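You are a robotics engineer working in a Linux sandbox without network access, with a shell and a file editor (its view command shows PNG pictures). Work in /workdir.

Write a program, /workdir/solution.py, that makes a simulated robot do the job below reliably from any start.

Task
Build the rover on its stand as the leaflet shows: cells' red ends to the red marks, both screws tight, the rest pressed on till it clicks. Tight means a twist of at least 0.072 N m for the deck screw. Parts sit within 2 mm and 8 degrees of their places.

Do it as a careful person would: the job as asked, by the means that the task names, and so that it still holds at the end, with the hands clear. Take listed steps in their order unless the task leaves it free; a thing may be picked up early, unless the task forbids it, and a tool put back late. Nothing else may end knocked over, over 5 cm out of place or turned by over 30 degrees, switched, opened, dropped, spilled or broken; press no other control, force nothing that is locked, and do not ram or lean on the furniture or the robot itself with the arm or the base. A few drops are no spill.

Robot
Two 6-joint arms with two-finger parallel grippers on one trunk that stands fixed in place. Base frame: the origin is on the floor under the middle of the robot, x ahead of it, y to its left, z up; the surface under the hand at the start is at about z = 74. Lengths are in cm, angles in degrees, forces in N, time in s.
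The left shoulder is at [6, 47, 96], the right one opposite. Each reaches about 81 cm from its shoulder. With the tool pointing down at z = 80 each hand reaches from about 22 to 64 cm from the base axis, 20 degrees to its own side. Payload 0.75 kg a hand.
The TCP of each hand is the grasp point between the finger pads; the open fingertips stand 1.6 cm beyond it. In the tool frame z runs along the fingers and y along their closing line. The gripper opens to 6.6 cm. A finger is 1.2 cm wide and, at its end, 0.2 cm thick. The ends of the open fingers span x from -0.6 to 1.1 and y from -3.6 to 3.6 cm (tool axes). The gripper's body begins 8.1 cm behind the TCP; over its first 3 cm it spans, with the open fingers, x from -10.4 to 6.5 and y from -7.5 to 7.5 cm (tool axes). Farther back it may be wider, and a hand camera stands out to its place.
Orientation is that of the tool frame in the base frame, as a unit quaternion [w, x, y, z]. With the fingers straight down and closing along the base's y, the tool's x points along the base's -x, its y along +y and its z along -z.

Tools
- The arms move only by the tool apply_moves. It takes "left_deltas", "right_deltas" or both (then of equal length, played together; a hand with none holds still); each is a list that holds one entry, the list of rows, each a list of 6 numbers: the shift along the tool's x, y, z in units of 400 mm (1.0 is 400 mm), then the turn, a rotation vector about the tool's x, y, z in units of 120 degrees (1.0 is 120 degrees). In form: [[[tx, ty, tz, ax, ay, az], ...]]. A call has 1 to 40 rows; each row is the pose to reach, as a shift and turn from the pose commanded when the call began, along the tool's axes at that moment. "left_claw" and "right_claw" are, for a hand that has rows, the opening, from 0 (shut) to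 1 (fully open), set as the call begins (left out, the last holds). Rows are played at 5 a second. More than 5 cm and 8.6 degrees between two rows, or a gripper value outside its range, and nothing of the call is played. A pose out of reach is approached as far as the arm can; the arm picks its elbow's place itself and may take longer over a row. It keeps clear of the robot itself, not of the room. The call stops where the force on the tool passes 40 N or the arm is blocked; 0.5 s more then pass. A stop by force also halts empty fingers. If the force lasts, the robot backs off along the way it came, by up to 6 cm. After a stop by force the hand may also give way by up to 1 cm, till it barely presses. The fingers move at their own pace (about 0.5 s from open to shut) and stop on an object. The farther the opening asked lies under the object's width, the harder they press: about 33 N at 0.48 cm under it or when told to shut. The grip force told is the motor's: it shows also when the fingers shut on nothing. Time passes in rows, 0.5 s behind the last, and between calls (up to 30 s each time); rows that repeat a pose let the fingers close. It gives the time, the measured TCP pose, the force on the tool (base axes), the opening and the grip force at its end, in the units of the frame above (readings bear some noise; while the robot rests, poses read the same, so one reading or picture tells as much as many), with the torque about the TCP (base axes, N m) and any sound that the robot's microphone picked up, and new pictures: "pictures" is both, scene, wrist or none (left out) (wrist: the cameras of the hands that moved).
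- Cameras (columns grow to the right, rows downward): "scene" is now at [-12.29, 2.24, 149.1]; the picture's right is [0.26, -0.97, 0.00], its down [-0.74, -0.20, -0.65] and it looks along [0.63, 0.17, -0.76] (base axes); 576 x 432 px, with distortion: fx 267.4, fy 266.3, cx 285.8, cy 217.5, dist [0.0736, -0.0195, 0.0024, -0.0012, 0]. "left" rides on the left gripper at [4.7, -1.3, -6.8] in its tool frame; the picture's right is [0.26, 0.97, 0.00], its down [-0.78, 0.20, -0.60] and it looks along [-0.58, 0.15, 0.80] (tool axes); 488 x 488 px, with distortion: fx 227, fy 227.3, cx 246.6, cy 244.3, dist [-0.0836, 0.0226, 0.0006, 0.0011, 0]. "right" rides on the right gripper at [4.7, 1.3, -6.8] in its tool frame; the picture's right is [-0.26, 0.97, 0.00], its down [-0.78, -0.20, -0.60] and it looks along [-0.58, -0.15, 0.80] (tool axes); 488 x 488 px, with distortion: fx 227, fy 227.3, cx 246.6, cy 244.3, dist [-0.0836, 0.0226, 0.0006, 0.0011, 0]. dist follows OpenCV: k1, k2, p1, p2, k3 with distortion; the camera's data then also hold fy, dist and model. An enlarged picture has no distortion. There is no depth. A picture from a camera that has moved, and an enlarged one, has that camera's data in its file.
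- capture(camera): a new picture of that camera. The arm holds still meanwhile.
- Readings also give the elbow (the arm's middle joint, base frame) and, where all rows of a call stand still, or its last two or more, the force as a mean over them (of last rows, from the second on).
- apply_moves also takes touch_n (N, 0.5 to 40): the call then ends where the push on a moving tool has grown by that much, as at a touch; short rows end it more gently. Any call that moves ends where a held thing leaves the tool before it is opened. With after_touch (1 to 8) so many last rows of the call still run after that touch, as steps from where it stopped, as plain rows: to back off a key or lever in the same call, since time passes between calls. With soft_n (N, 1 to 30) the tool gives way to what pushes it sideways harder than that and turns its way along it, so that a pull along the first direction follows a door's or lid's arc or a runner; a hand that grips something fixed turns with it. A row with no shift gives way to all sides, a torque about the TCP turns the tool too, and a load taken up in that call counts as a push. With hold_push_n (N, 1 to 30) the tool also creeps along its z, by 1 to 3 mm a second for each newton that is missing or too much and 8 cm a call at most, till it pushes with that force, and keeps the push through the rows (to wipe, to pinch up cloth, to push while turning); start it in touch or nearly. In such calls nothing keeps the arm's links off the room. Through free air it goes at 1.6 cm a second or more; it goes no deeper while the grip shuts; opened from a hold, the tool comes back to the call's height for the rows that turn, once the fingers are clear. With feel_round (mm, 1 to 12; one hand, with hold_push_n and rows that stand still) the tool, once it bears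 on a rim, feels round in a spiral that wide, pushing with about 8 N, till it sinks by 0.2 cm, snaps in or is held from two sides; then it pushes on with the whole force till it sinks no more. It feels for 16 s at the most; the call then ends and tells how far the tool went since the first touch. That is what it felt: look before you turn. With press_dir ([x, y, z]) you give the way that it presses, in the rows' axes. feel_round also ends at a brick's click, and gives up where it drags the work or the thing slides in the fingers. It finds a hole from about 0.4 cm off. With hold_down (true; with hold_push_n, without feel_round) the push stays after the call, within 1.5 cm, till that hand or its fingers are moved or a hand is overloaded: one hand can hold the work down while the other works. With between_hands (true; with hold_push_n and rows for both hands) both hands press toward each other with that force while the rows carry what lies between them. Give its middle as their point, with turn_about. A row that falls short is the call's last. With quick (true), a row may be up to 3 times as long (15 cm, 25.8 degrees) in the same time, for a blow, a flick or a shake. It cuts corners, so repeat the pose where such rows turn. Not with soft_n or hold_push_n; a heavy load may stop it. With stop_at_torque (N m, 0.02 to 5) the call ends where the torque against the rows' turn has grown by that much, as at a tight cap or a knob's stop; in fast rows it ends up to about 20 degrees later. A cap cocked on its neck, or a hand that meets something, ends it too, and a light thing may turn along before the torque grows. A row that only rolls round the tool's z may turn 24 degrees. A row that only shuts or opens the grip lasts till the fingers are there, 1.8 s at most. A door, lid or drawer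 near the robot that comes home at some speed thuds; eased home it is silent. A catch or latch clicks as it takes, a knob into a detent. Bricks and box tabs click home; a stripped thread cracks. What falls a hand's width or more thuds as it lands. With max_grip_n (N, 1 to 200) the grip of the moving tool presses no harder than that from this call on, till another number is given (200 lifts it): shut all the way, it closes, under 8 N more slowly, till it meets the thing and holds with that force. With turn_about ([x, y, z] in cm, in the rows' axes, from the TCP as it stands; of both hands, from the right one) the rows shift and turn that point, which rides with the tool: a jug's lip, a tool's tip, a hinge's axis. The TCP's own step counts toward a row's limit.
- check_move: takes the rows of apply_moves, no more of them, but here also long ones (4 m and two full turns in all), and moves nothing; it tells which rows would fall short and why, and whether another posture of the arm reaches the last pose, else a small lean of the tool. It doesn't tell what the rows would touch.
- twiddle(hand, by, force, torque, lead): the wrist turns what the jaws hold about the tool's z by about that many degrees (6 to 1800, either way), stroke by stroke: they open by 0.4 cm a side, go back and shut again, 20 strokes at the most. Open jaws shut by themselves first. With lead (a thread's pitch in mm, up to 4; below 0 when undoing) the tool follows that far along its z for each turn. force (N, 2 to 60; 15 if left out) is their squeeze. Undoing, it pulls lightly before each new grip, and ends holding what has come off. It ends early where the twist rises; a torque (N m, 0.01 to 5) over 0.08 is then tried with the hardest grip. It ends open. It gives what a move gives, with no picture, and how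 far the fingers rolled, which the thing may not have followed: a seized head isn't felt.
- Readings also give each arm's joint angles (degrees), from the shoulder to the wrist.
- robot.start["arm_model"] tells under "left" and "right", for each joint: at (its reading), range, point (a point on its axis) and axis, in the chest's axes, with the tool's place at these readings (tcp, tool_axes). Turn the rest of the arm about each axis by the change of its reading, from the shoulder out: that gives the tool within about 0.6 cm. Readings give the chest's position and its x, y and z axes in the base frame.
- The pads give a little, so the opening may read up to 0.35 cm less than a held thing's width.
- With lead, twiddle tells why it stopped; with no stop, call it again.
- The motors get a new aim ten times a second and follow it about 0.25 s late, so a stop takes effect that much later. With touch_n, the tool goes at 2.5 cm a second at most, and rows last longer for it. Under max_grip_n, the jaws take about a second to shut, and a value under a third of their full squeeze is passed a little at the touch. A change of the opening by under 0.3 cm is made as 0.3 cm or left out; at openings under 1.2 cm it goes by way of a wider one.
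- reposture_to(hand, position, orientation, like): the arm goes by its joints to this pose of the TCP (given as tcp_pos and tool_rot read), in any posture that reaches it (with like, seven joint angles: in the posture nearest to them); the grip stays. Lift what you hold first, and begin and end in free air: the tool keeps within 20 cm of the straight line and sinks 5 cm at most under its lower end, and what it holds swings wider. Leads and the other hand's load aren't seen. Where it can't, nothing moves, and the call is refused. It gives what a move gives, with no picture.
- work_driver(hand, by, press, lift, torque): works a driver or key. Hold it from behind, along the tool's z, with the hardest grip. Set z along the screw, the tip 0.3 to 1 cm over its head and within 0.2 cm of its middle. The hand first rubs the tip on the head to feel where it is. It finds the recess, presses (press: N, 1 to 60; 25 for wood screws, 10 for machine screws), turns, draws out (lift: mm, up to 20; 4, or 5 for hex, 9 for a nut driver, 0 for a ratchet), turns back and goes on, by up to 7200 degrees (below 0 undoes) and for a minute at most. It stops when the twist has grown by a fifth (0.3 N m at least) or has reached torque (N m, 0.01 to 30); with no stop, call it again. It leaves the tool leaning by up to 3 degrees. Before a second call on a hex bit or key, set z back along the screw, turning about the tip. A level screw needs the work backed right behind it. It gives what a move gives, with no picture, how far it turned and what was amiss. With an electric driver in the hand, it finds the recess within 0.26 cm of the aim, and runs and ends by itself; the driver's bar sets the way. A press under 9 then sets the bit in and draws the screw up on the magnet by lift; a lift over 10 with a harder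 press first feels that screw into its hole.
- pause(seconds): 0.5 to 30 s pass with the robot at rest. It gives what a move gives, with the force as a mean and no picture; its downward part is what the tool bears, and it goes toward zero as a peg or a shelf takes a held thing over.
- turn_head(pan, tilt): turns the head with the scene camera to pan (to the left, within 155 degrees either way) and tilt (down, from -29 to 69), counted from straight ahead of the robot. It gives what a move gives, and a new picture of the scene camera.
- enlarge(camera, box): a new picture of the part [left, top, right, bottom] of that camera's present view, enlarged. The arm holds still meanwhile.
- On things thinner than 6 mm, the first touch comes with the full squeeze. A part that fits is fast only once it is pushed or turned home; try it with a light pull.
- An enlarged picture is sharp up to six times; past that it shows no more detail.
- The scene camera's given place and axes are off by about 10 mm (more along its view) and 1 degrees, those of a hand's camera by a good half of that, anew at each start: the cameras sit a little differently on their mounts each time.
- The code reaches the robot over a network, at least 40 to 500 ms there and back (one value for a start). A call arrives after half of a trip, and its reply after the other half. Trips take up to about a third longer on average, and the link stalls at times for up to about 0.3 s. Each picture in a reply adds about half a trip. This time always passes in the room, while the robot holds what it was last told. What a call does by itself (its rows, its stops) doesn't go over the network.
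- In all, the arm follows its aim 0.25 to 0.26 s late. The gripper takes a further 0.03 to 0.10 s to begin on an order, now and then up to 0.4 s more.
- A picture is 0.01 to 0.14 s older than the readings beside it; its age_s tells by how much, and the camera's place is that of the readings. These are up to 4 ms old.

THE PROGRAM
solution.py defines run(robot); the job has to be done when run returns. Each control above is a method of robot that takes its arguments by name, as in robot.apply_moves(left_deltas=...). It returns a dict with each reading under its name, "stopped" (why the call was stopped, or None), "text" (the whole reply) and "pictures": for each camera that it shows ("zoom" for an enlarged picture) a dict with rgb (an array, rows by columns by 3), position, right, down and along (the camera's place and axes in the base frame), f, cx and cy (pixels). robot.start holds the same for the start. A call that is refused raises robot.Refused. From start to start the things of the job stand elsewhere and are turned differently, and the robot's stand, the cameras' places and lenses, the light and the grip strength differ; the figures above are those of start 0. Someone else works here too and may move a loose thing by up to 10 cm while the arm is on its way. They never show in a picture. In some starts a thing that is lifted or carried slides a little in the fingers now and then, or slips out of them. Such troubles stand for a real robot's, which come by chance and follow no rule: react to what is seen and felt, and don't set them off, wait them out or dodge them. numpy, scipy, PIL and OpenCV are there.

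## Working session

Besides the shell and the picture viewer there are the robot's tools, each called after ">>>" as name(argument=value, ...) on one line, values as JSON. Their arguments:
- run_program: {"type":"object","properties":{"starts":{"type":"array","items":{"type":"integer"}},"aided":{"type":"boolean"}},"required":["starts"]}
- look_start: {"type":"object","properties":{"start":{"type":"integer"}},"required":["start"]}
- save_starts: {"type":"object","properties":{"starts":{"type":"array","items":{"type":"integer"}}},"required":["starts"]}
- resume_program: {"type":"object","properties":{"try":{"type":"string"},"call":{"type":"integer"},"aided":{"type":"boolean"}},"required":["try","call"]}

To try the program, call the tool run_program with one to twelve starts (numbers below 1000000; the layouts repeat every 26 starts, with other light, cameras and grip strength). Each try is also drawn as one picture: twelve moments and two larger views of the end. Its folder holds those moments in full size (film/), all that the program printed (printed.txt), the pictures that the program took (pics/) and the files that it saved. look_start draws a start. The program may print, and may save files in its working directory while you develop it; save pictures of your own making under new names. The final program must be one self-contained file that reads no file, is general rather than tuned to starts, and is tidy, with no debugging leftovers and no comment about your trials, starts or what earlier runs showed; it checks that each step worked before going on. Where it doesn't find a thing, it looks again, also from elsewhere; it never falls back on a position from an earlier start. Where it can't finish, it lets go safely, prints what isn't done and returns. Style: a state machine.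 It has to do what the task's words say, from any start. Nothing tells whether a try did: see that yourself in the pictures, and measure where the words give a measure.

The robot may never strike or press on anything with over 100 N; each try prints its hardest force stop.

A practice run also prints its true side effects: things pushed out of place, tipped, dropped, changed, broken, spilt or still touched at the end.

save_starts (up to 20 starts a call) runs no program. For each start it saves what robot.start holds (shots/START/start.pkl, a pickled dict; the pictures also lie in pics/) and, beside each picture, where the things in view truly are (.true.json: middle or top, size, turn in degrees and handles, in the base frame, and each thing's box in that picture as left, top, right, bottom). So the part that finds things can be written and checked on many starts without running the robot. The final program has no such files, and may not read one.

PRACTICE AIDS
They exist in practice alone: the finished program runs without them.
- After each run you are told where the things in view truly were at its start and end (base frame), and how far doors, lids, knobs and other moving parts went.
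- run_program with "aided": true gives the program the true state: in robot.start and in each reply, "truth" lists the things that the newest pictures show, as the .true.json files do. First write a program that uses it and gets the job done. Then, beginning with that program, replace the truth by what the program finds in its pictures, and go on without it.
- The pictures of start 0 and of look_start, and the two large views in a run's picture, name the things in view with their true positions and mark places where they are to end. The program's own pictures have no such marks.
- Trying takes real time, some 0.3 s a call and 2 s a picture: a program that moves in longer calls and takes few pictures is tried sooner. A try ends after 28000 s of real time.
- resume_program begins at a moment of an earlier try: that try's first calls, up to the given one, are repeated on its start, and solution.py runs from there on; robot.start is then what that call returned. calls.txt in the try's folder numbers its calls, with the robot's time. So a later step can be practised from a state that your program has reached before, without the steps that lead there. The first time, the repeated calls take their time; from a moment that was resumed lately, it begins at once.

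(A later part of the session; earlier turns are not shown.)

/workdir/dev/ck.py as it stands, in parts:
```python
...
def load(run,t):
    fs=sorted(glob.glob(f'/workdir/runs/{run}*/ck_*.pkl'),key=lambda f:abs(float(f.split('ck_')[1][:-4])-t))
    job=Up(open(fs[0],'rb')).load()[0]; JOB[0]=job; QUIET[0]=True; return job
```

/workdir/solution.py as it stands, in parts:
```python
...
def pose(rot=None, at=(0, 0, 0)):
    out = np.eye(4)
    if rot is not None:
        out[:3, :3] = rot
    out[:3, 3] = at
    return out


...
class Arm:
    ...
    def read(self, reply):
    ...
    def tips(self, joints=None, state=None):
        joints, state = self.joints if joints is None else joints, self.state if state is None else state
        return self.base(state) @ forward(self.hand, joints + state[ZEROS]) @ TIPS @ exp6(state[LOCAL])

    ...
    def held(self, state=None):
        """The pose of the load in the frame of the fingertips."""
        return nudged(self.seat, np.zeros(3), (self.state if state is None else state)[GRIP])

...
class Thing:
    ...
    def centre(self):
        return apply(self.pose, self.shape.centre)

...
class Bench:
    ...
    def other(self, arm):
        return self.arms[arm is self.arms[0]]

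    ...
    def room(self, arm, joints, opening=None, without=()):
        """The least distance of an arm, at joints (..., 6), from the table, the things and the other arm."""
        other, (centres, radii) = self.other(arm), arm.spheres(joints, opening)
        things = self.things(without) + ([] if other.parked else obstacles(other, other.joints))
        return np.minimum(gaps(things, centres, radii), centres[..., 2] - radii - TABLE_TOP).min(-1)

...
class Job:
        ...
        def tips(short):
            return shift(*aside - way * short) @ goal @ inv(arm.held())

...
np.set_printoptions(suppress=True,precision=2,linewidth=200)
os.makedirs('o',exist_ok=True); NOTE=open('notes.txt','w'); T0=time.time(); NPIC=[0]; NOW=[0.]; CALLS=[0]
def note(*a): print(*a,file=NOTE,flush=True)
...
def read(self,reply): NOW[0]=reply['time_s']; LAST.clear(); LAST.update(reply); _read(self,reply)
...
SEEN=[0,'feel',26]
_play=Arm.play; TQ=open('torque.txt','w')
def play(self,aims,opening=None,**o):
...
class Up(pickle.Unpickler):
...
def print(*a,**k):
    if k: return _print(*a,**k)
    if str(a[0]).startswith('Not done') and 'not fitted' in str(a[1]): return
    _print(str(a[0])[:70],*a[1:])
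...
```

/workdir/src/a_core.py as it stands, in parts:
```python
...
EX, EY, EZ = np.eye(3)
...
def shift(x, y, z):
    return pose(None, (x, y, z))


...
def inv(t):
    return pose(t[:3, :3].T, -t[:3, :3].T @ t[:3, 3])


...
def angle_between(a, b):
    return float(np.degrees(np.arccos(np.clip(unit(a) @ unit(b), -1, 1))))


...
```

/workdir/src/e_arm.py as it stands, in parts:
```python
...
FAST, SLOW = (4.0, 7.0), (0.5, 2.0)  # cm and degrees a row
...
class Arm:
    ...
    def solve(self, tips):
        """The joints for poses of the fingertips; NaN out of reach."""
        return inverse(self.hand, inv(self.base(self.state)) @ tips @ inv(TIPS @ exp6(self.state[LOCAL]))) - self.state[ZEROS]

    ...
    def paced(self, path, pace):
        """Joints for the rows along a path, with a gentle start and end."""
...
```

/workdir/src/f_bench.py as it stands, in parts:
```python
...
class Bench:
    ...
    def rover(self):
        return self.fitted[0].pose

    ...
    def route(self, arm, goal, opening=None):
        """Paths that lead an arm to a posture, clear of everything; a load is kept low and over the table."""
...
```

```bash
cd /workdir && cat src/f_bench.py
```

```text
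# ---------------------------------------------------------------- the bench

class Thing:
    def __init__(self, kind, t, shape=None, margin=0.0):
        self.kind, self.pose, self.shape, self.margin = kind, t, shape or SHAPES[kind], margin
        self.inspected, self.perched, self.vetted, self.shifts = False, False, False, 0

    @property
    def centre(self):
        return apply(self.pose, self.shape.centre)

    @property
    def points(self):
        return apply(self.pose, self.shape.hull)


class Spheres:
    """A shape that is made of spheres, to keep clear of."""

    def __init__(self, centres, radii):
        self.centres, self.radii = centres, radii
        self.points = np.vstack([centres - radii[:, None], centres + radii[:, None]])

    def distance(self, points):
        return (cdist(points, self.centres) - self.radii).min(1)


def obstacles(arm, joints, opening=None):
    """An arm and its load at some joints, as things for the other arm to keep clear of."""
    centres, radii = arm.spheres(joints, opening, False)
    load = [Thing(arm.load.kind, arm.tips(joints) @ arm.held(), margin=0.5)] if arm.load else []
    return [Thing("arm", np.eye(4), Spheres(centres, radii + 0.7))] + load


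def drawn(things):
    return [(thing.shape, thing.pose) for thing in things]


def gaps(things, centres, radii=0.0, most=3.0):
    """How far spheres (..., 3) are from the nearest of the things."""
    flat, radii = centres.reshape(-1, 3), np.broadcast_to(radii, centres.shape[:-1]).ravel()
    out = np.full(len(flat), most)
    for thing in things:
        points = apply(thing.pose, thing.shape.points)
        near = np.arange(len(flat))
        for axis, low, high in zip(range(3), points.min(0), points.max(0)):
            near = near[abs(flat[near, axis] - (low + high) / 2) - thing.margin < (high - low) / 2 + radii[near] + out[near]]
        if len(near):
            distances = thing.shape.distance(apply(inv(thing.pose), flat[near]))
            out[near] = np.minimum(out[near], distances - radii[near] - thing.margin)
    return out.reshape(centres.shape[:-1])


def sweep(hand, start, goal):
    """The joints on a way between two postures: straight for the tool if the arm can do that."""
    joints = np.linspace(start, goal, int(abs(goal - start) @ [0.6, 0.6, 0.4, 0.25, 0.25, 0.15]) + 3)
    tools = forward(hand, joints)
    tools[:, :3, 3] = np.linspace(tools[0, :3, 3], tools[-1, :3, 3], len(tools))
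    straight = inverse(hand, tools)
    least = min(0, joint_margin(start), joint_margin(goal)) - 0.01
    return straight if joint_margin(straight).min() > least and abs(np.diff(straight, axis=0)).max() < 6 else joints


GRIP_DOUBTS, SLID_DOUBTS = np.array([(0.15, 0.04, 0.15, 1.5, 4, 1.5), (0.6, 0.04, 0.6, 3, 18, 3)])


class Bench:
    """What is known about the things on the bench, and how the arms get round them."""

    def __init__(self, robot):
        self.robot, self.scene, self.eye = robot, Camera(robot, "scene"), None
        self.arms = [Arm(robot, hand) for hand in HANDS]
        self.fixtures = [Thing("platform", np.eye(4), margin=2.2)]
        self.fixtures += [Thing("turret", shift(*SHOULDER[hand]), margin=2.2) for hand in HANDS]
        self.loose, self.fitted, self.built, self.outline, self.holder, self.driver = [], [], None, None, None, None
        self.random = np.random.default_rng(0)

    @property
    def rover(self):
        return self.fitted[0].pose

    def other(self, arm):
        return self.arms[arm is self.arms[0]]

    def hiding(self, arm):
        """What of the arms may hide things from a hand's camera."""
        return arm.hiding() + ([] if self.other(arm).parked else self.other(arm).hiding())

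    def things(self, without=()):
        return [thing for thing in self.fixtures + self.fitted + self.loose if thing not in without]

    def inside(self, places):
        """How far places lie within the part of the table on which the job is laid out."""
        return -(places[..., :2] @ self.outline[:, :2].T + self.outline[:, 2]).max(-1)

    @staticmethod
    def allowed(places):
        return (places[:, 0] > 17) & (places[:, 0] < 80) & (abs(places[:, 1]) < 70)

    def overview(self):
        """One large view of the bench, put together from enlarged pictures of the scene camera."""
        focal, centre, image = 1200.0, np.array([1020.0, 620.0]), np.zeros((1000, 2040, 3), np.float32)

        def spread_out(picture, slopes):
            source = np.float32(slopes * picture["f"] + [picture["cx"] - 0.5, picture["cy"] - 0.5])
            return cv2.remap(picture["rgb"], source, None, cv2.INTER_CUBIC, borderMode=cv2.BORDER_REPLICATE)

        whole = self.scene.enlarged((np.array([(0, 0), (2040, 1000)]) - centre) / focal)
        for left, top in itertools.product(range(0, 2040, 510), range(0, 1000, 334)):
            tile = image[top:top + 334, left:left + 510]
            slopes = (np.dstack(np.meshgrid(*map(np.arange, tile.shape[1::-1]))) + [left, top] - centre) / focal
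            picture = self.scene.enlarged(np.array([slopes[y, x] - 0.02 * np.array([2 * x + 1, 2 * y + 1])
                                                    for x in (0, -1) for y in (0, -1)]))
            tile[:] = spread_out(picture, slopes)
            tile *= np.median((spread_out(whole, slopes[::4, ::4]).sum(2) + 1.0) / (tile[::4, ::4].sum(2) + 1))
        view = View(image, focal, centre, camera_pose(picture) if self.eye is None else self.eye)
        (left, top), (right, bottom) = view.pixels([(62, 30, TABLE_TOP), (32, -15, TABLE_TOP)]).astype(int)
        middle = image[top:bottom, left:right]
        self.scene.tint = table_tint(middle)
        view.image = image * np.float32(balanced(middle, self.scene.tint).mean((0, 1)) / middle.mean((0, 1)))
        return view

    def best_of(self, view, kind, guess_lists, reach, spread, least):
        fits = [locate(view, SHAPES[kind], guesses, reach, spread, drawn(self.things())) for guesses in guess_lists]
        best = max(filter(None, fits), key=lambda fit: fit.score, default=None)
        if not best or best.score < least:
            raise Trouble(f"the {kind} is not in sight")
        return best.pose

    def find_station(self, view):
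        """Finds the chassis, levels the view by it, and finds the things that stay where they are."""
        del self.fixtures[3:], self.fitted[:]
        height = TABLE_TOP + PLATE_HEIGHT
        places = seeds(view, "teal", 9, height, drawn(self.things()), self.allowed, 4)
        seen = self.best_of(view, "chassis", [
            [shift(*place + (view.eye[:3, 3] - place) * nearer) @ spin(0, 0, yaw) for yaw in range(-110, -69, 5)
             for nearer in (-0.03, 0, 0.03)] for place in places], 5, (3, 3, 3, 1, 1, 3), 0.6)
        place = view.ground(view.pixels(seen[None, :3, 3]), height)[0]
        rover = shift(*place) @ spin(0, 0, rotvec(seen)[2])
        self.eye = view.eye = rover @ inv(seen) @ view.eye
        self.add_to_rover(Thing("chassis", rover))
        self.fixtures.append(Thing("stand", rover))
        self.fixtures.append(Thing("leaflet", self.best_of(view, "leaflet", [
            [rover @ shift(x, y, -PLATE_HEIGHT) @ spin(0, 0, yaw) for yaw in range(-28, 29, 4)]
            for x in (-9, 0, 9) for y in (19, 28)], 7, (3, 3, 0.3, 0.5, 0.5, 3), 0.1)))
        places = seeds(view, "red", 7, TABLE_TOP + 18, drawn(self.things()), lambda p: p[:, 0] < 80, 3)
        holder = self.best_of(view, "driver in holder", [yawed([np.eye(4)], place, 8) for place in places],
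                              4, (3, 3, 0.3, 0.5, 0.5, 10), 0.5)
        self.holder, self.driver = Thing("holder", holder), Thing("driver", holder @ IN_HOLDER)
        self.fixtures += [self.holder, self.driver]

    def candidates(self, view, kind, count, rests, least, hiding=()):
        """Up to so many parts of a kind that a view shows and that are not known yet, the likeliest first."""
        small = kind == "screw"
        solid_things = [thing for thing in self.things() if thing.kind != "lump" or small]
        fits, found = [], []

        def allowed(places):
            return self.allowed(places) & (gaps(solid_things, places) > (0.9 if small else -9))

        for fit in search(view, kind, rests, drawn(self.things()) + list(hiding), allowed, count + 14):
            part = Thing(kind, laid(kind, fit.pose))
            seen = view.pixels(apply(fit.pose, part.shape.centre[None]))
            part.pose[:3, 3] += view.ground(seen, part.centre[2])[0] - part.centre
            if fit.score > least and gaps(solid_things, part.points).min() > (0.5 if small else -0.5):
                fits.append((fit.score, part))
                found = []
                for score, other in sorted(fits, key=lambda pair: -pair[0]):
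                    if all(norm(other.centre - rival.centre) > 1 for _, rival in found):
                        found.append((score, other))
                if not small and sum(score > 0.8 for score, _ in found) >= count:
                    break
        return [part for _, part in found[:count]]

    def perched_candidates(self, view, kind, hiding):
        """Parts of a kind that a view shows lying anyhow, on the table or on other things, the likeliest first."""
        shape, things, eye = SHAPES[kind], self.things(), view.eye[:3, 3]
        others, found, leaflet = drawn(things) + hiding, [], [thing for thing in things if thing.kind == "leaflet"]
        flat = np.array(yawed(RESTS[kind], (0, 0), 5))[:, :3, :3]
        tipped = Rotation.from_rotvec(self.random.normal(0, 0.25, (400, 3))).as_matrix() @ self.random.choice(flat, 400)
        turns = np.vstack([tipped, Rotation.random(300, self.random).as_matrix()])
        outlines = (shape.hull - shape.centre) @ np.swapaxes(turns, 1, 2)
        for place in seeds(view, LOOKS[kind][0], patch_size(shape), TABLE_TOP, others, self.allowed, 3, True):
            centres = place + np.arange(0, 14, 0.3)[:, None] * unit(eye - place)
            points = centres[:, None, None] + outlines[:, ::2]
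            sunk = np.minimum(gaps(things, points, most=0.1), points[..., 2] - TABLE_TOP).min(2) < -0.15
            lowest = np.minimum(len(centres) - sunk[::-1].argmax(0), len(centres) - 1) * sunk.any(0)
            guesses = [pose(rot, centres[k] - rot @ shape.centre) for rot, k in zip(turns, lowest)]
            fit = locate(view, shape, guesses, 0.3 + 0.6 * shape.radius, (2, 2, 1, 15, 15, 15), others, 12)
            if fit and fit.score > 0.5 and fit.share > 0.3 and gaps(leaflet, apply(fit.pose, shape.centre)) > 1.5:
                found.append((fit.score, Thing(kind, fit.pose)))
                found[-1][1].perched = True
        return [part for _, part in sorted(found, key=lambda pair: -pair[0])]

    def missing(self, kind):
        return KIT[kind] - sum(thing.kind == kind for thing in self.things() + [arm.load for arm in self.arms if arm.load])

    def survey(self, view):
        """Finds the loose parts afresh."""
        self.loose = []
        self.fixtures = [thing for thing in self.fixtures if thing.kind != "lump"]
        for rests, least in ((USUAL_RESTS, 0.6), (RESTS, 0.52)):
            for kind in KIT:
                if kind == "bumper" and rests is USUAL_RESTS:
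                    self.fixtures += [Thing("lump", np.eye(4), shape, -0.2)
                                      for shape in lumps(view, drawn(self.things()), self.allowed)]
                if self.missing(kind) > 0:
                    self.loose += self.candidates(view, kind, self.missing(kind), rests[kind], least)
        if self.outline is None:
            self.outline = ConvexHull(np.vstack([thing.points[:, :2] for thing in self.things()[3:]])).equations

    def room(self, arm, joints, opening=None, without=()):
        """The least distance of an arm, at joints (..., 6), from the table, the things and the other arm."""
        other, (centres, radii) = self.other(arm), arm.spheres(joints, opening)
        things = self.things(without) + ([] if other.parked else obstacles(other, other.joints))
        return np.minimum(gaps(things, centres, radii), centres[..., 2] - radii - TABLE_TOP).min(-1)

    def route(self, arm, goal, opening=None):
        """Paths that lead an arm to a posture, clear of everything; a load is kept low and over the table."""
        ends = np.array([arm.joints, goal])
        end_room, end_places = self.room(arm, ends, opening), arm.tips(ends)[:, :3, 3]

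        def spare(joints, wanted):
            away = np.linalg.norm(arm.tips(joints)[:, None, :3, 3] - end_places, axis=2)
            return self.room(arm, joints, opening) - np.minimum(wanted, (end_room - 0.15 + 0.15 * away).min(1))

        lifted = [arm.solve(shift(0, 0, up) @ tips) for tips in arm.tips(ends) for up in (2, 5, 10)]
        leaning = [q - (0, lean, 0, 0, 0, 0) for q in np.linspace(*ends, 5) for lean in (3, 7, 13, 21, 32)]
        stray = ends[0] + self.random.random((60, 6)) * (goal - ends[0]) + self.random.normal(
            (0, -12, 0, 0, 0, 0), (10, 12, 15, 25, 20, 25), (60, 6))
        ways = np.vstack([lifted, leaning, stray])
        ways = ways[joint_margin(ways) > 2]
        for wanted in (2.0, 1.0, 0.3):
            nodes = np.vstack([ends, ways[spare(ways, wanted) > 0]])
            places = arm.tips(nodes)[:, :3, 3]
            costs = np.linalg.norm(places[:, None] - places, axis=2) + 0.1 * abs(nodes[:, None] - nodes).sum(2) + 2
            if arm.load:
                costs[:, 2:] += np.maximum(places[2:, 2] - end_places[:, 2].max(), 0) + 20 * (self.inside(places[2:]) < 0)
            queue, reached = [(0.0, 0.0, [0])], {}
            for _ in range(400):
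                while queue and queue[0][2][-1] in reached:
                    heapq.heappop(queue)
                if not queue:
                    break
                _, spent, trail = heapq.heappop(queue)
                last = trail[-1]
                path = sweep(arm.hand, nodes[trail[-2]], nodes[last]) if last else None
                if last and spare(path, wanted).min() < 0:
                    continue
                reached[last] = path
                if last == 1:
                    return [reached[k] for k in trail[1:]]
                for k in set(range(len(nodes))) - set(reached):
                    heapq.heappush(queue, (spent + costs[last, k] + costs[k, 1], spent + costs[last, k], trail + [k]))
        raise Trouble(f"there is no free way for the {arm.hand} arm")

    def go(self, arm, joints, opening=None):
        widest = arm.opening if opening is None else max(opening, arm.opening)
        paths = self.route(arm, joints, widest)
        arm.parked = False
        arm.follow(paths, opening=opening)

    def park(self, arm):
        """Takes an arm out of the way and out of the scene camera's sight."""
        rest = inverse(arm.hand, shift(32, SHOULDER[arm.hand][1] * 50 / 47, 112) @ spin(0, 180, 0))
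        if not arm.parked:
            arm.follow(self.route(arm, rest) if self.fitted else [sweep(arm.hand, arm.joints, rest)])
        if not arm.in_step:
            arm.renew_aim()
        arm.parked = True

    def viewpoints(self, arm, point, distances, tilts=(0, 20, 40, 55)):
        """Free postures in which the fingers point at a place from some way off."""
        turns = [spin(0, 0, way) @ spin(0, 180 - tilt, 0) @ spin(0, 0, roll) for tilt in tilts
                 for way in range(0, 360 if tilt else 1, 30) for roll in range(0, 360, 30)]
        joints = arm.solve(np.array([shift(*point) @ t @ shift(0, 0, -d) for t in turns for d in distances]))
        joints = joints[(joint_margin(joints) > 8) & (joints[:, 2] > 30)]
        return joints[self.room(arm, joints) > 2.5]

    def go_and_face(self, arm, point, distances, like=None):
        """Brings a hand's camera to bear on a point, in a posture like a given one."""
        joints = self.viewpoints(arm, point, distances)
        if not len(joints):
            raise Trouble(f"the {arm.hand} arm can't get a view")
        like = arm.joints if like is None else like
        self.go(arm, joints[(np.linalg.norm(joints - like, axis=1) + 100 * arm.tips(joints)[:, 2, 2]).argmin()])

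    def see_fingers(self, arm):
        """Learns how a hand's camera sits from where it shows the fingertips."""
        (shape, tips), eye = arm.fingers()[0], arm.eye()

        def predict(state):
            return eye @ inv(arm.lens(state))

        view = arm.camera.look(eye, apply(tips, shape.points), 0.8)
        fit = locate(view, shape, [tips], 1.0, arm.spread(predict, shape.centre) + np.diag([0.01] * 3 + [0.1] * 3),
                     arm.fingers()[1:])
        if fit and fit.score > 0.6:
            arm.learn(predict, fit.pose, fit.information, shape.centre, (0.03, 0.5))

    def see(self, arm, shape, predict, points, hiding, least, view=None):
        """Finds a shape whose pose depends on what is known of an arm, and learns from it. Gives the fit, or None."""
        expected, size = predict(arm.state), 0.8 if shape is SHAPES["bit"] else shape.radius
        spread = 2 * arm.spread(predict, shape.centre) + np.diag([0.03] * 3 + [0.3] * 3)
        reach = min(2 * np.sqrt(np.trace(spread[:3, :3])), 5)
        view = view or arm.camera.look(arm.eye(), points, min(reach, 3))
        fit = None
        for count, tries in ((6, 3), (24, 8)):
            steps = [np.zeros(6), *self.random.multivariate_normal(np.zeros(6), spread, count)]
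            found = locate(view, shape, [nudged(expected, apply(expected, shape.centre), step) for step in steps],
                           reach, spread, hiding, tries, True)
            fit = max(filter(None, (fit, found)), key=lambda some: some.score, default=None)
            if fit and fit.score > 0.78:
                break
        if not fit or fit.score < least:
            return None
        sight = np.r_[apply(fit.pose, shape.centre) - view.eye[:3, 3], 0, 0, 0] * 0.025 / size
        noise = np.linalg.inv(fit.information + 1e-4 * np.eye(6)) + np.outer(sight, sight)
        arm.learn(predict, fit.pose, np.linalg.inv(noise), shape.centre, (0.012, 0.08 + 2.5 / size ** 2))
        return fit

    def see_rover(self, arm, view=None):
        """Learns where an arm is from a view of the rover."""
        eye, rover = arm.eye(), self.rover
        return self.see(arm, self.built, lambda state: eye @ inv(arm.eye(state)) @ rover, apply(rover, self.built.hull),
                        self.hiding(arm) + drawn(self.loose), 0.62, view)

    def see_load(self, arm, view=None, doubts=GRIP_DOUBTS):
        """Learns how the load sits in the fingers."""
        eye, shape = arm.eye(), arm.load.shape
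        arm.carry(arm.load, arm.held(), doubts)
        return self.see(arm, shape, lambda state: eye @ inv(arm.lens(state)) @ arm.held(state),
                        apply(arm.tips() @ arm.held(), shape.hull), arm.fingers() + drawn(self.things()), 0.42, view)

    def see_bit(self, arm):
        """Learns where the tip of the driver is in the fingers."""
        eye, driver = arm.eye(), arm.tips() @ arm.held()
        return self.see(arm, SHAPES["bit"], lambda state: eye @ inv(arm.lens(state)) @ arm.held(state),
                        apply(driver, SHAPES["bit"].hull), arm.fingers() + [(SHAPES["handle"], driver)], 0.7)

    def watch_bit(self, arm, view):
        """Learns where the tip of the driver is from a view of the other hand's camera."""
        hiding = self.other(arm).fingers() + [(SHAPES["handle"], arm.tips() @ arm.held())] + drawn(self.things())
        return self.see(arm, SHAPES["bit"], lambda state: arm.tips(None, state) @ arm.held(state), None, hiding, 0.72, view)

    def see_part(self, arm, part, reach):
        """Finds a loose part anew within a reach of where it was; a wide reach allows for any turn. True if it is there."""
        eye, shape, kind = arm.eye(), part.shape, part.kind
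        view = arm.camera.look(eye, part.points, reach + 0.4)
        guesses, slope = [part.pose], 10 if part.perched else 6 if kind in PROPPED else 1.5
        if reach > 1 and not part.perched and part in self.loose:
            guesses += yawed(RESTS[kind], part.centre, 10 if shape.radius > 4 else 15)
        fit = locate(view, shape, guesses, reach, (reach, reach, 0.3 + 0.4 * part.perched, slope, slope, 10),
                     arm.hiding() + drawn(self.things([part])), 6)
        if not fit or fit.score < 0.48 or fit.share < 0.25:
            return False
        seen, rest = inv(eye) @ fit.pose, laid(kind, fit.pose)
        part.perched &= path_lengths(np.array([rest, fit.pose]), 0.4, 8)[0] > 1
        if part.perched or kind in PROPPED:
            part.pose = fit.pose
        else:
            doubt = np.diag(np.square([30, 30, 1.0 if kind == "screw" else 0.08, 1.5, 1.5, 90]))
            doubt += np.linalg.inv(fit.information + 1e-4 * np.eye(6))
            arm.learn(lambda state: eye @ inv(arm.eye(state)) @ rest, fit.pose, np.linalg.inv(doubt), shape.centre)
            part.pose = laid(kind, arm.eye() @ seen)
            ray = apply(arm.eye() @ seen, shape.centre) - arm.eye()[:3, 3]
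            part.pose[:3, 3] += arm.eye()[:3, 3] + ray * (part.centre[2] - arm.eye()[2, 3]) / ray[2] - part.centre
        part.inspected = True
        return True

    def add_to_rover(self, part):
        self.fitted.append(part)
        self.built = Shape([piece for thing in self.fitted if thing.kind != "screw"
                            for piece in moved(inv(self.rover) @ thing.pose, SOLIDS[thing.kind])])
```

```bash
cd /workdir && cat src/e_arm.py; grep -n "return_driver" -A14 runs/033*/notes.txt | grep -v '^[0-9]*-   #' | cut -c1-260 | head -30
```

```text
# ---------------------------------------------------------------- cameras and arms

class Trouble(Exception):
    """A step did not work out."""


def camera_pose(picture):
    return pose(np.c_[picture["right"], picture["down"], picture["along"]], picture["position"])


class Camera:
    def __init__(self, robot, name):
        first = robot.start["pictures"][name]
        self.robot, self.name, self.tint = robot, name, table_tint(first["rgb"])
        self.size, self.focal = np.array(first["rgb"].shape[1::-1]), first["f"]
        self.centre, self.bulge = np.array([first["cx"], first["cy"]]), first.get("dist", (0, 0))

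    def enlarged(self, slopes):
        """An enlarged picture that holds the rays (x, y, 1) with these slopes."""
        slopes = np.clip(slopes, -1.3, 1.3)
        r2 = (slopes ** 2).sum(1, keepdims=True)
        pixels = slopes * (1 + self.bulge[0] * r2 + self.bulge[1] * r2 ** 2) * self.focal + self.centre
        low, high = np.clip(pixels.min(0), 0, self.size), np.clip(pixels.max(0), 0, self.size)
        half = self.size / 2 * np.clip(((high - low) / self.size).max(), 1 / 6, 0.96)
        middle = np.clip((low + high) / 2, half, self.size - half)
        window = [int(round(v)) for v in np.r_[middle - half, middle + half]]
        return self.robot.enlarge(camera=self.name, box=window)["pictures"]["zoom"]

    def look(self, eye, points, margin):
        """A view of points, with a margin (cm) round them."""
        seen = apply(inv(eye), points)
        depth = np.maximum(seen[:, 2:], 0.5)
        picture = self.enlarged(np.vstack([(seen[:, :2] + m) / depth for m in (-margin, margin)]))
        return View(balanced(picture["rgb"], self.tint), picture["f"], (picture["cx"] - 0.5, picture["cy"] - 0.5), eye)


FULL_OPENING = 6.6
TIPS = shift(0.3, 0, 1.7)  # the frame of the fingertips in that of the tool
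STIFFNESS = np.radians([185.0, 200, 325, 63, 70, 20])  # N m a degree
HAND_MIDDLE = np.array([0, 0, -10.0])
FAST, SLOW = (4.0, 7.0), (0.5, 2.0)  # cm and degrees a row

# What is learnt about an arm from pictures: where its base stands, the zeros of its joints, how the camera sits,
# what is left over at the present place, and how the load sits in the fingers.
BASE, ZEROS, MOUNT, LOCAL, GRIP = (np.arange(6) + 6 * k for k in range(5))
DOUBTS = np.array([(1.3, 1.3, 0.3, 0.3, 0.3, 0.8), (0.7, 0.4, 0.4, 3.5, 1.5, 2.2), (0.35, 0.35, 0.6, 0.5, 0.6, 0.6),
                   (0.025, 0.025, 0.025, 0.08, 0.08, 0.08), (0, 0, 0, 0, 0, 0)])

# How far the motors stop short of their aims: by a bias and a band of friction, both growing with the hand's lever.
BIAS, BIAS_RATE = np.array([(0, 0.13, -0.31, 0, 0, 0), (0, 3.17, 0, 4.6, 2.5, 0)])
BAND, BAND_RATE = np.array([(0.14, 0.33, 0.33, 0.14, 0.15, 0.16), (0, 1.58, 0, 0, 0, 0)])
SCATTER = np.array([0.15, 0.25, 0.3, 0.45, 0.4, 0.45])

# Spheres that cover the hand, in the frame of the fingertips. Those of the fingers, mostly mere points, move with them.
HAND_SPHERES = np.array([(0, y, -11.5, 2.1) for y in (-5.8, -2.9, 0, 2.9, 5.8)] + [
    (-0.2, 0, -15, 3.8), (-0.2, 0, -18.5, 3.6), (-5.2, 0, -14, 2.6), (-8.3, 0, -13.2, 2.8), (3.8, 0, -12.5, 2.4),
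    (4.5, -1.3, -9.5, 1.6), (4.5, 1.3, -9.5, 1.6)])
FINGER_SPHERES = np.array([(x, y, -back, 0) for back in (0, 0.4, 0.9, 1.5, 2.2, 3, 4)
                           for x in np.linspace(-0.5 - 0.365 * back, 0.5 + 0.195 * back, 3 if back < 2 else 4)
                           for y in (0.103 * back, 0.143 + 0.448 * back)]
                          + [(x, 1.7, -back, 1.4) for back in (5.8, 8) for x in (-1.6, 0.6)])


def hand_spheres(tips, opening):
    """Centres (..., n, 3) and radii of the spheres of a hand at poses (..., 4, 4) of its fingertips."""
    local = np.vstack([HAND_SPHERES, FINGER_SPHERES, FINGER_SPHERES * [1, -1, 1, 1]])
    sides = np.repeat([0, 0.5, -0.5], [len(HAND_SPHERES), len(FINGER_SPHERES), len(FINGER_SPHERES)])
    centres = local[:, :3] + (np.asarray(opening)[..., None] * sides)[..., None] * EY
    return centres @ np.swapaxes(tips[..., :3, :3], -1, -2) + tips[..., None, :3, 3], local[:, 3]


class Arm:
    """One arm. Its joints are the motors' angles; its poses are those of the true fingertips on the bench."""

    def __init__(self, robot, hand):
        self.robot, self.hand, self.camera = robot, hand, Camera(robot, hand)
        self.state, self.doubt = np.zeros(DOUBTS.size), np.diag(DOUBTS.ravel() ** 2)
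        self.bias, self.band, self.weight = BIAS.copy(), BAND.copy(), 0.0
        self.joints, self.load, self.seat, self.in_step, self.parked = None, None, np.eye(4), False, False
        self.shut, self.heard = False, ""
        self.read(robot.start)
        self.aim = self.reading
        self.mount = inv(self.reading @ TIPS) @ camera_pose(robot.start["pictures"][hand])

    def read(self, reply):
        w, x, y, z = reply[self.hand + "_tool_rot"]
        self.reading = pose(Rotation.from_quat([x, y, z, w]).as_matrix(), reply[self.hand + "_tcp_pos"])
        self.opening, self.heard = reply[self.hand + "_gripper_width"], self.heard + str(reply.get("heard") or "")
        self.force = np.array(reply[self.hand + "_wrist_force"])
        rough = np.delete(reply[self.hand + "_joint angles"], 2).astype(float)
        weights = 1 / np.repeat([0.012, 0.06], 3)
        slopes = rates(functools.partial(forward, self.hand), rough, np.zeros(3)) * weights[:, None]
        left_over = step_to(forward(self.hand, rough), self.reading, np.zeros(3)) * weights
        joints = rough + np.linalg.solve(slopes.T @ slopes + np.eye(6) / 0.03 ** 2, slopes.T @ left_over)
        if self.joints is not None:
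            self.forget(np.exp(-norm(joints - self.joints) / 60))
        self.joints = joints

    def forget(self, kept):
        """What was left over at one place holds less at another."""
        fade = np.ones(len(self.state))
        fade[LOCAL] = kept
        self.state = self.state * fade
        self.doubt = self.doubt * np.outer(fade, fade) + np.diag(DOUBTS.ravel() ** 2 * (1 - fade ** 2))

    def shaken(self, point):
        """The work, to which the arm's base is reckoned, may have slid a little about a point."""
        arm = SHOULDER[self.hand] - point
        ways = np.array([(0.1, 0, 0, 0, 0, 0), (0, 0.1, 0, 0, 0, 0), np.r_[np.radians(np.cross(EZ, arm)), EZ] * 0.6])
        self.doubt[np.ix_(BASE, BASE)] += ways.T @ ways

    def carry(self, load, seat=np.eye(4), doubts=np.zeros(6)):
        """Notes what the fingers hold, where, and how well that is known."""
        self.load, self.seat = load, seat
        self.state[GRIP] = self.doubt[GRIP] = self.doubt[:, GRIP] = 0
        self.doubt[GRIP, GRIP] = np.square(doubts)

    def base(self, state):
        return nudged(np.eye(4), SHOULDER[self.hand], state[BASE])

    def tips(self, joints=None, state=None):
        joints, state = self.joints if joints is None else joints, self.state if state is None else state
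        return self.base(state) @ forward(self.hand, joints + state[ZEROS]) @ TIPS @ exp6(state[LOCAL])

    def solve(self, tips):
        """The joints for poses of the fingertips; NaN out of reach."""
        return inverse(self.hand, inv(self.base(self.state)) @ tips @ inv(TIPS @ exp6(self.state[LOCAL]))) - self.state[ZEROS]

    def lens(self, state):
        return self.mount @ exp6(state[MOUNT])

    def eye(self, state=None):
        state = self.state if state is None else state
        return self.tips(None, state) @ self.lens(state)

    def held(self, state=None):
        """The pose of the load in the frame of the fingertips."""
        return nudged(self.seat, np.zeros(3), (self.state if state is None else state)[GRIP])

    def spread(self, predict, point):
        slopes = rates(predict, self.state, point)
        return slopes @ self.doubt @ slopes.T

    def learn(self, predict, seen, information, point, floor=(0.01, 0.1)):
        """Takes in that a pose, which depends on the state, was seen."""
        slopes = rates(predict, self.state, point)
        noise = np.linalg.inv(information + 1e-4 * np.eye(6)) + np.diag(np.repeat(floor, 3) ** 2)
        gain = np.linalg.solve(slopes @ self.doubt @ slopes.T + noise, slopes @ self.doubt).T
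        self.state = self.state + gain @ step_to(predict(self.state), seen, point)
        self.doubt = self.doubt - gain @ slopes @ self.doubt

    def touches(self, predict, point, way, short):
        """Takes in that a point of a pose has met something, though it seemed to be short of it along a way."""
        seen = predict(self.state)
        information = np.zeros((6, 6))
        information[:3, :3] = np.outer(way, way) / 0.04 ** 2
        self.learn(predict, shift(*way * short) @ seen, information, point)

    def fingers(self):
        """The fingers as (shape, pose) pairs."""
        return [(Shape(solids), self.tips()) for solids in finger_solids(self.opening)]

    def hiding(self):
        """The fingers and their load as (shape, pose) pairs."""
        return self.fingers() + ([(self.load.shape, self.tips() @ self.held())] if self.load else [])

    def spheres(self, joints, opening=None, loaded=True):
        """Centres (..., n, 3) and radii of spheres that cover the arm and its load."""
        tips, (elbow, wrist) = self.tips(joints), links(self.hand, joints)[:2]
        centres, radii = hand_spheres(tips, self.opening if opening is None else opening)
        limbs = [wrist + (elbow - wrist) * share for share in np.linspace(0, 1, 7)]
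        limbs += [elbow + (SHOULDER[self.hand] - elbow) * share for share in (0.17, 0.34, 0.5)]
        load = apply(self.held(), self.load.shape.hull) if self.load and loaded else np.zeros((0, 3))
        load = load @ np.swapaxes(tips[..., :3, :3], -1, -2) + tips[..., None, :3, 3]
        return (np.concatenate([centres, np.stack(limbs, -2), load], -2),
                np.r_[radii, np.full(len(limbs), 4.0), np.zeros(load.shape[-2])])

    def yielding(self, joints, force, point=np.zeros(3)):
        """How far the aims have to lie beyond the joints to give a force at a point of the fingertips' frame."""
        return joint_torques(self.hand, joints, apply(TIPS, point), force) / STIFFNESS

    def aims(self, joints, ways):
        """The aims that bring the motors to these joints as they turn these ways."""
        lever = joint_torques(self.hand, joints, HAND_MIDDLE, EZ)
        return (joints + self.bias + BIAS_RATE * lever + (self.band + BAND_RATE * abs(lever)) * ways
                + self.yielding(joints, self.weight * EZ))

    def note_lags(self, aim, ways, travel):
        """Learns from where the motors came to rest after a move through free air."""
        miss = aim - self.aims(self.joints, ways)
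        if abs(miss).max() > 4:
            self.in_step = False
            raise Trouble(f"the {self.hand} arm did not get where it was sent")
        usual = np.clip(miss, -SCATTER, SCATTER)
        self.bias += (0.8 * (miss - usual) + (0.15 if travel > 5 else 0.3) * usual) * abs(ways)
        self.band = np.clip(self.band + 0.05 * usual * ways, 0.6 * BAND, 1.5 * BAND)

    def play(self, aims, opening=None, **options):
        """Sends tool poses as rows."""
        steps = np.concatenate([self.aim[None], aims])
        parts = np.ceil(path_lengths(steps, 4.9, 8.4) + 1e-6).astype(int)
        aims = np.concatenate([between(a, b, n + 1)[1:] for a, b, n in zip(steps, steps[1:], parts)])
        if opening is not None:
            self.shut = opening == 0
            options[self.hand + "_claw"] = float(np.clip(opening / FULL_OPENING, 0, 1))
        for some in np.array_split(aims, -(-len(aims) // 40)):
            rows = [(log6(inv(self.aim) @ t) / np.repeat([40, 120], 3)).tolist() for t in some]
            reply = self.robot.apply_moves(**{self.hand + "_deltas": [rows]}, **options)
            self.read(reply)
            self.aim = some[-1]
            if reply["stopped"]:
                self.aim, self.in_step = self.reading, False
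                raise Trouble(f"the {self.hand} arm was stopped: {reply['stopped']}")

    def paced(self, path, pace):
        """Joints for the rows along a path, with a gentle start and end."""
        lengths = np.maximum(path_lengths(forward(self.hand, path), *pace), abs(np.diff(path, axis=0)).max(1) / 10)
        along = np.r_[0, np.cumsum(lengths + 1e-9)]
        marks = along[-1] - np.array([0.5, 0.15, 0])
        if marks[0] > 0.6:
            marks = np.r_[np.linspace(0.4, marks[0], int(np.ceil(marks[0] - 0.4)) + 1)[:-1], marks]
        return np.transpose([np.interp(marks[marks > 0], along, column) for column in path.T])

    def follow(self, paths, pace=FAST, opening=None, free=True):
        """Moves along paths of joints, making up for the motors' friction."""
        before = self.joints
        rows = np.vstack([self.paced(path, pace) for path in paths])
        ways = np.tanh(np.diff(np.vstack([before, rows]), axis=0) / 0.004)
        aims = self.aims(np.vstack([before, rows, rows[[-1, -1]]]), np.vstack([0.7 * ways[0], ways, ways[[-1, -1]]]))
        self.play(forward(self.hand, aims), opening)
        if free:
            steady = ways[-1] * (ways[-3:] * ways[-1] > 0.8).all(0)
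            self.note_lags(aims[-1], steady, norm(self.joints - before))

    def line(self, goal, start=None):
        """The joints on the straight way of the fingertips to a pose."""
        start = self.tips() if start is None else start
        path = self.solve(between(start, goal, int(path_lengths(np.array([start, goal]), 0.5, 2)[0]) + 3))
        if joint_margin(path).min() < -2:
            raise Trouble(f"the {self.hand} arm can't reach")
        return path

    def slide(self, goal, pace=SLOW, **options):
        self.follow([self.line(goal)], pace, **options)

    def settle(self, goal, within=(0.06, 0.5)):
        """Brings the fingertips to a pose close by, until the motors read it."""
        for _ in range(4):
            if path_lengths(np.array([self.tips(), goal]), *within)[0] < 1:
                break
            self.slide(goal)

    def push(self, goal, first, last, point, rows=4):
        """With the fingertips held up near a pose, changes the force that a point of their frame gives."""
        joints = self.solve(goal)
        yields = self.yielding(joints, np.linspace(first, last, rows + 1)[[*range(1, rows + 1), -1]], point)
        self.play(forward(self.hand, self.aims(joints, np.tanh(yields / 0.2)) + yields))

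    def feel(self, way, force, width):
        """Feels round for a fit in a spiral of a width (mm), then pushes home."""
        direction = (self.base(self.state) @ self.aim)[:3, :3].T @ way
        reply = self.robot.apply_moves(**{self.hand + "_deltas": [[[0] * 6] * 3]}, hold_push_n=force, feel_round=width,
                                       press_dir=direction.tolist())
        self.read(reply)
        self.renew_aim()

    def relax(self):
        """Takes back any push."""
        self.play(np.array([forward(self.hand, self.aims(self.joints, np.zeros(6)))] * 2))

    def set_opening(self, opening, **options):
        self.play(np.array([self.aim] * 4), opening, **options)

    def renew_aim(self):
        """Gives the arm an aim that is known outright: to stay where it is."""
        self.bias = BIAS.copy()
        aim = forward(self.hand, self.aims(self.joints, np.zeros(6)))
        x, y, z, w = Rotation.from_matrix(aim[:3, :3]).as_quat().tolist()
        self.read(self.robot.reposture_to(hand=self.hand, position=aim[:3, 3].tolist(), orientation=[w, x, y, z],
                                          like=np.insert(self.joints, 2, 0).tolist()))
        self.aim, self.in_step = aim, True
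93:return_driver t1729 w187 controller
97-   > 833 apply_moves stopped in row 7 (right hand): the force on the tool passed its limit at 40 N (the readings are from after the stop); the commanded pose is now the measured one
98-  !! Trouble('the right arm was stopped: stopped in row 7 (right hand): the force on the tool passed its limit at 40 N (the readings are from after the stop); the commanded pose is now the measured one')
99-recover t1732 w189 controller
100-CK call 834
101-choose t1733 w189 controller
102:return_driver t1733 w189 controller
113- R aim [0 0 0]: m [  9  -8 647] 0.3 F [1 2 0] click #62
114- R 5.92: m [ -1  -4 600] 0.4 F [0 0 2] click #62
115- R 5.17: m [ 10   8 521] 0.2 F [3 1 1] click #62
116- R 0: m [ 4 13 10] 0.3 F [ 0 -2  5] click #62
```

```bash
cd /workdir && ls runs/033*/ | head -30; sed -n 85,112p runs/033*/notes.txt | cut -c1-200; grep -n "^ *83[0-5]" runs/033*/calls.txt | cut -c1-700
```

```text
calls.txt
ck_0.0.pkl
ck_1568.0.pkl
ck_1649.5.pkl
ck_1729.0.pkl
ck_1733.3.pkl
ck_1774.6.pkl
ck_1791.7.pkl
ck_1800.5.pkl
ck_1852.5.pkl
ck_2081.0.pkl
ck_2136.2.pkl
ck_2222.6.pkl
ck_2311.7.pkl
ck_2606.8.pkl
ck_2652.6.pkl
ck_2894.2.pkl
ck_3098.4.pkl
ck_3514.9.pkl
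film
film.png
notes.txt
o
pics
printed.txt
solution.py
torque.txt
  held [-0.04  0.06 -0.15] [ 6.  -7.9 25.1]
 R 4: m [  9  -2 -43] 0.5 F [-8 -6  2]  #49
 R 8: m [ -4  -2 -63] 0.3 F [ 5  4 10]  #49
   > 824 apply_moves heard: click
 R 12: m [ -6  -1 -65] 0.6 F [-2 -2 14] click #49
 R 12: m [ -7   0 -66] 0.7 F [-2 -3 14] click #49
CK call 830
choose t1729 w187 controller
return_driver t1729 w187 controller
   #50 driver 0.89 sh1.00 [-0.02  0.11  0.06  2.55  0.55 -0.13] n7 r1.0 0.2s
   #51 bit -1.00 sh0.00 [ 0.  0.  0.  0. -0.  0.] n7 r2.4 0.1s
   #52 bit 0.64 sh0.62 [ 0.28 -0.66 -0.15 -0.62 -1.46  0.22] n25 r2.4 0.1s
   > 833 apply_moves stopped in row 7 (right hand): the force on the tool passed its limit at 40 N (the readings are from after the stop); the commanded pose is now the measured one
  !! Trouble('the right arm was stopped: stopped in row 7 (right hand): the force on the tool passed its limit at 40 N (the readings are from after the stop); the commanded pose is now the measured on
recover t1732 w189 controller
CK call 834
choose t1733 w189 controller
return_driver t1733 w189 controller
   #53 driver 0.89 sh1.00 [ 0.01 -0.04  0.01 -2.1  -0.7  -0.52] n7 r1.0 0.2s
   #54 bit 0.92 sh0.37 [ 0.07 -0.06 -0.03  0.3   0.23  0.15] n7 r2.4 0.1s
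   #55 driver 0.87 sh1.00 [ 0.08  0.01 -0.41 -0.41  0.88  0.24] n7 r1.0 0.1s
   #56 bit 0.22 sh1.00 [-1.47 -0.31  0.14 -1.36  7.2   0.15] n7 r2.4 0.1s
   #57 bit 0.33 sh0.83 [-0.51 -0.28 -0.24 -0.75  2.3   0.13] n25 r2.4 0.1s
   #58 holder 0.69 sh0.45 [ 0.72  0.33 -0.07 -0.69 -0.03  1.21] n1 r1.0 0.1s
   #59 driver 0.85 sh1.00 [ 0.04  0.03 -0.25 -0.44  0.18 -0.47] n7 r1.0 0.2s
   #60 bit -1.00 sh0.00 [ 0.  0.  0.  0.  0. -0.] n7 r2.5 0.0s
   #61 bit 0.49 sh0.58 [-0.99  0.37  0.11  2.14  5.22 -0.11] n25 r2.5 0.1s
   #62 holder 0.61 sh0.51 [-0.14 -0.06 -0.23 -0.86 -1.65  0.02] n1 r1.0 0.1s
830:830 1729.0 s apply_moves
831:831 1729.2 s enlarge
832:832 1729.8 s enlarge
833:833 1732.3 s apply_moves
834:834 1733.3 s reposture_to
835:835 1733.5 s enlarge
```

```bash
cd /workdir && cat dev/ck.py; cat > /tmp/a.py <<'E'
__name__='x'
import sys; sys.argv=['x']
exec(open('/workdir/solution.py').read().replace("open('notes.txt','w')","open('/tmp/notes.txt','w')").replace("open('torque.txt','w')","open('/tmp/torque.txt','w')").replace("os.makedirs('o',exist_ok=True)","pass"))
for n in ('1729.0','1733.3'):
    job,_,_,_=Up(open(glob.glob(f'/workdir/runs/033*/ck_{n}.pkl')[0],'rb')).load(); b=job.bench; a=job.arm
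    print(n,a.hand,a.joints,'tips',a.tips()[:3,3],'bit',(a.tips()@a.held())[:3,3],'other',b.other(a).joints,b.other(a).parked, 'holder',b.holder.pose[:3,3],'room',b.room(a,a.joints))
    print([(t.kind,t.centre.round(0)) for t in b.fixtures])
E
python3 /tmp/a.py; grep -c . runs/033*/torque.txt; awk '{print NR": "$0}' runs/033*/torque.txt | awk '{f=sqrt($15*$15+$16*$16+$17*$17); if (f>26) print}' | cut -c1-200 | head
```

```text
# exec'd helper: load a checkpoint offline
import os,sys,glob
_cwd=os.getcwd(); os.makedirs('/tmp/w',exist_ok=True); os.chdir('/tmp/w')
exec(''.join(open(f).read() for f in sorted(glob.glob('/workdir/src/*.py')))+open('/workdir/dev/hook.py').read())
os.chdir(_cwd); print=_print
def load(run,t):
    fs=sorted(glob.glob(f'/workdir/runs/{run}*/ck_*.pkl'),key=lambda f:abs(float(f.split('ck_')[1][:-4])-t))
    job=Up(open(fs[0],'rb')).load()[0]; JOB[0]=job; QUIET[0]=True; return job
1729.0 right [46.89 50.24 52.91 70.61 41.68 98.52] tips [42.74 13.29 95.64] bit [42.9  11.76 82.98] other [ -6.71 -17.2   96.68   0.1  100.58  -6.7 ] True holder [ 40.26 -21.79  74.  ] room 1.6986566144857007
[('platform', array([-8.,  0., 79.])), ('turret', array([ 6., 47., 90.
1733.3 right [46.44 48.94 54.6  51.   46.11 90.6 ] tips [42.39  9.96 91.29] bit [46.84  6.43 79.92] other [ -6.71 -17.2   96.68   0.1  100.58  -6.7 ] True holder [ 40.26 -21.79  74.  ] room 3.0
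[('platform', array([-8.,  0., 79.])), ('turret', array([ 6., 47., 90.
796
59: 0 53.762 22.244 113.968 -12.538 35.479 -137.364 53.794 20.014 112.908 -13.085 34.715 -137.192 6.0 -7.9 25.1 0.14 0.09 0.04
517: 0 32.516 54.173 60.82 21.462 87.12 41.392 31.817 51.014 59.796 23.197 86.379 41.104 10.5 -4.7 24.6 -0.27 0.2 0.08
608: 0 31.899 52.635 63.065 22.549 84.551 38.334 31.129 49.694 61.904 24.178 84.002 38.109 12.5 -4.9 23.0 -0.16 0.34 -0.05
```

```bash
cd /workdir && cat runs/033*/printed.txt | tail -8 | cut -c1-200; cat > /tmp/a.py <<'E'
__name__='x'
exec(open('/workdir/dev/ck.py').read())
job=load('033',1729.0); b=job.bench; a=job.arm
goal=shift(0,0,6.37+1.5)@b.driver.pose@inv(a.held())
print(b.driver.pose[:3,3],a.solve(goal), b.rover[:3,3], [(t.kind,t.centre.round(0)) for t in b.fixtures[3:]])
for s in range(2):
    paths=b.route(a,a.solve(goal),a.opening)
    rows=np.vstack([a.paced(p,FAST) for p in paths]); print(len(paths))
    for k,q in enumerate(rows[:12]):
        t=a.tips(q); d=t@a.held(); print(k+1,q.round(0),t[:3,3].round(1),d[:3,3].round(1),round(angle_between(d[:3,2],EZ)),b.room(a,q).round(1))
E
python3 /tmp/a.py | cut -c1-400
```

```text
insert: the antenna does not go into its place
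insert: the rover can't be made out
check: the antenna is not in its place
check: the antenna is not in its place
insert: the left arm can't reach
insert: the antenna does not go into its place
Not done: the cell has not clicked
Not done: the cell has not clicked
[ 40.27 -21.82  74.74] [  54.41    6.    131.2  -103.49   45.79  -43.1 ] [36.24 12.85 76.8 ] [('stand', array([37., 13., 75.])), ('leaflet', array([66., 11., 88.])), ('holder', array([ 40., -22.,  78.])), ('lump', array([ 30., -19.,  75.])), ('lump', array([33., 36., 75.])), ('lump', array([48., -1., 75.])), ('lump', array([49., 25., 75.])), ('lump', array([39., 69., 76.]))]
1
1 [47. 50. 53. 68. 42. 98.] [42.7 12.9 95.6] [43.4 11.1 83. ] 3 1.7
2 [47. 48. 54. 63. 43. 97.] [42.6 12.1 95.5] [44.6  9.6 83.1] 9 1.9
3 [46. 47. 54. 57. 45. 95.] [42.6 11.2 95.4] [45.8  8.2 83.4] 16 3.0
4 [46. 46. 54. 52. 46. 93.] [42.5 10.4 95.3] [46.9  6.8 83.8] 22 3.0
5 [46. 45. 54. 47. 48. 91.] [42.4  9.5 95.2] [48.1  5.6 84.4] 28 3.0
6 [47. 44. 54. 43. 50. 88.] [42.4  8.7 95.1] [49.1  4.5 85.1] 34 3.0
7 [47. 44. 54. 38. 51. 85.] [42.3  7.8 95. ] [50.2  3.6 85.8] 39 3.0
8 [47. 43. 54. 34. 53. 82.] [42.3  6.9 94.9] [51.1  2.8 86.6] 45 3.0
9 [47. 42. 54. 30. 55. 79.] [42.2  6.  94.8] [51.9  2.1 87.5] 50 3.0
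10 [47. 41. 54. 26. 57. 76.] [42.2  5.1 94.7] [52.7  1.6 88.4] 55 3.0
11 [48. 41. 54. 23. 58. 72.] [42.1  4.3 94.6] [53.3  1.1 89.3] 60 3.0
12 [48. 40. 54. 19. 60. 68.] [42.1  3.4 94.6] [53.8  0.9 90.2] 64 3.0
1
1 [47. 50. 53. 68. 42. 98.] [42.7 12.9 95.6] [43.4 11.1 83. ] 3 1.7
2 [47. 48. 54. 63. 43. 97.] [42.6 12.1 95.5] [44.6  9.6 83.1] 9 1.9
3 [46. 47. 54. 57. 45. 95.] [42.6 11.2 95.4] [45.8  8.2 83.4] 16 3.0
4 [46. 46. 54. 52. 46. 93.] [42.5 10.4 95.3] [46.9  6.8 83.8] 22 3.0
5 [46. 45. 54. 47. 48. 91.] [42.4  9.5 95.2] [48.1  5.6 84.4] 28 3.0
6 [47. 44. 54. 43. 50. 88.] [42.4  8.7 95.1] [49.1  4.5 85.1] 34 3.0
7 [47. 44. 54. 38. 51. 85.] [42.3  7.8 95. ] [50.2  3.6 85.8] 39 3.0
8 [47. 43. 54. 34. 53. 82.] [42.3  6.9 94.9] [51.1  2.8 86.6] 45 3.0
9 [47. 42. 54. 30. 55. 79.] [42.2  6.  94.8] [51.9  2.1 87.5] 50 3.0
10 [47. 41. 54. 26. 57. 76.] [42.2  5.1 94.7] [52.7  1.6 88.4] 55 3.0
11 [48. 41. 54. 23. 58. 72.] [42.1  4.3 94.6] [53.3  1.1 89.3] 60 3.0
12 [48. 40. 54. 19. 60. 68.] [42.1  3.4 94.6] [53.8  0.9 90.2] 64 3.0
```

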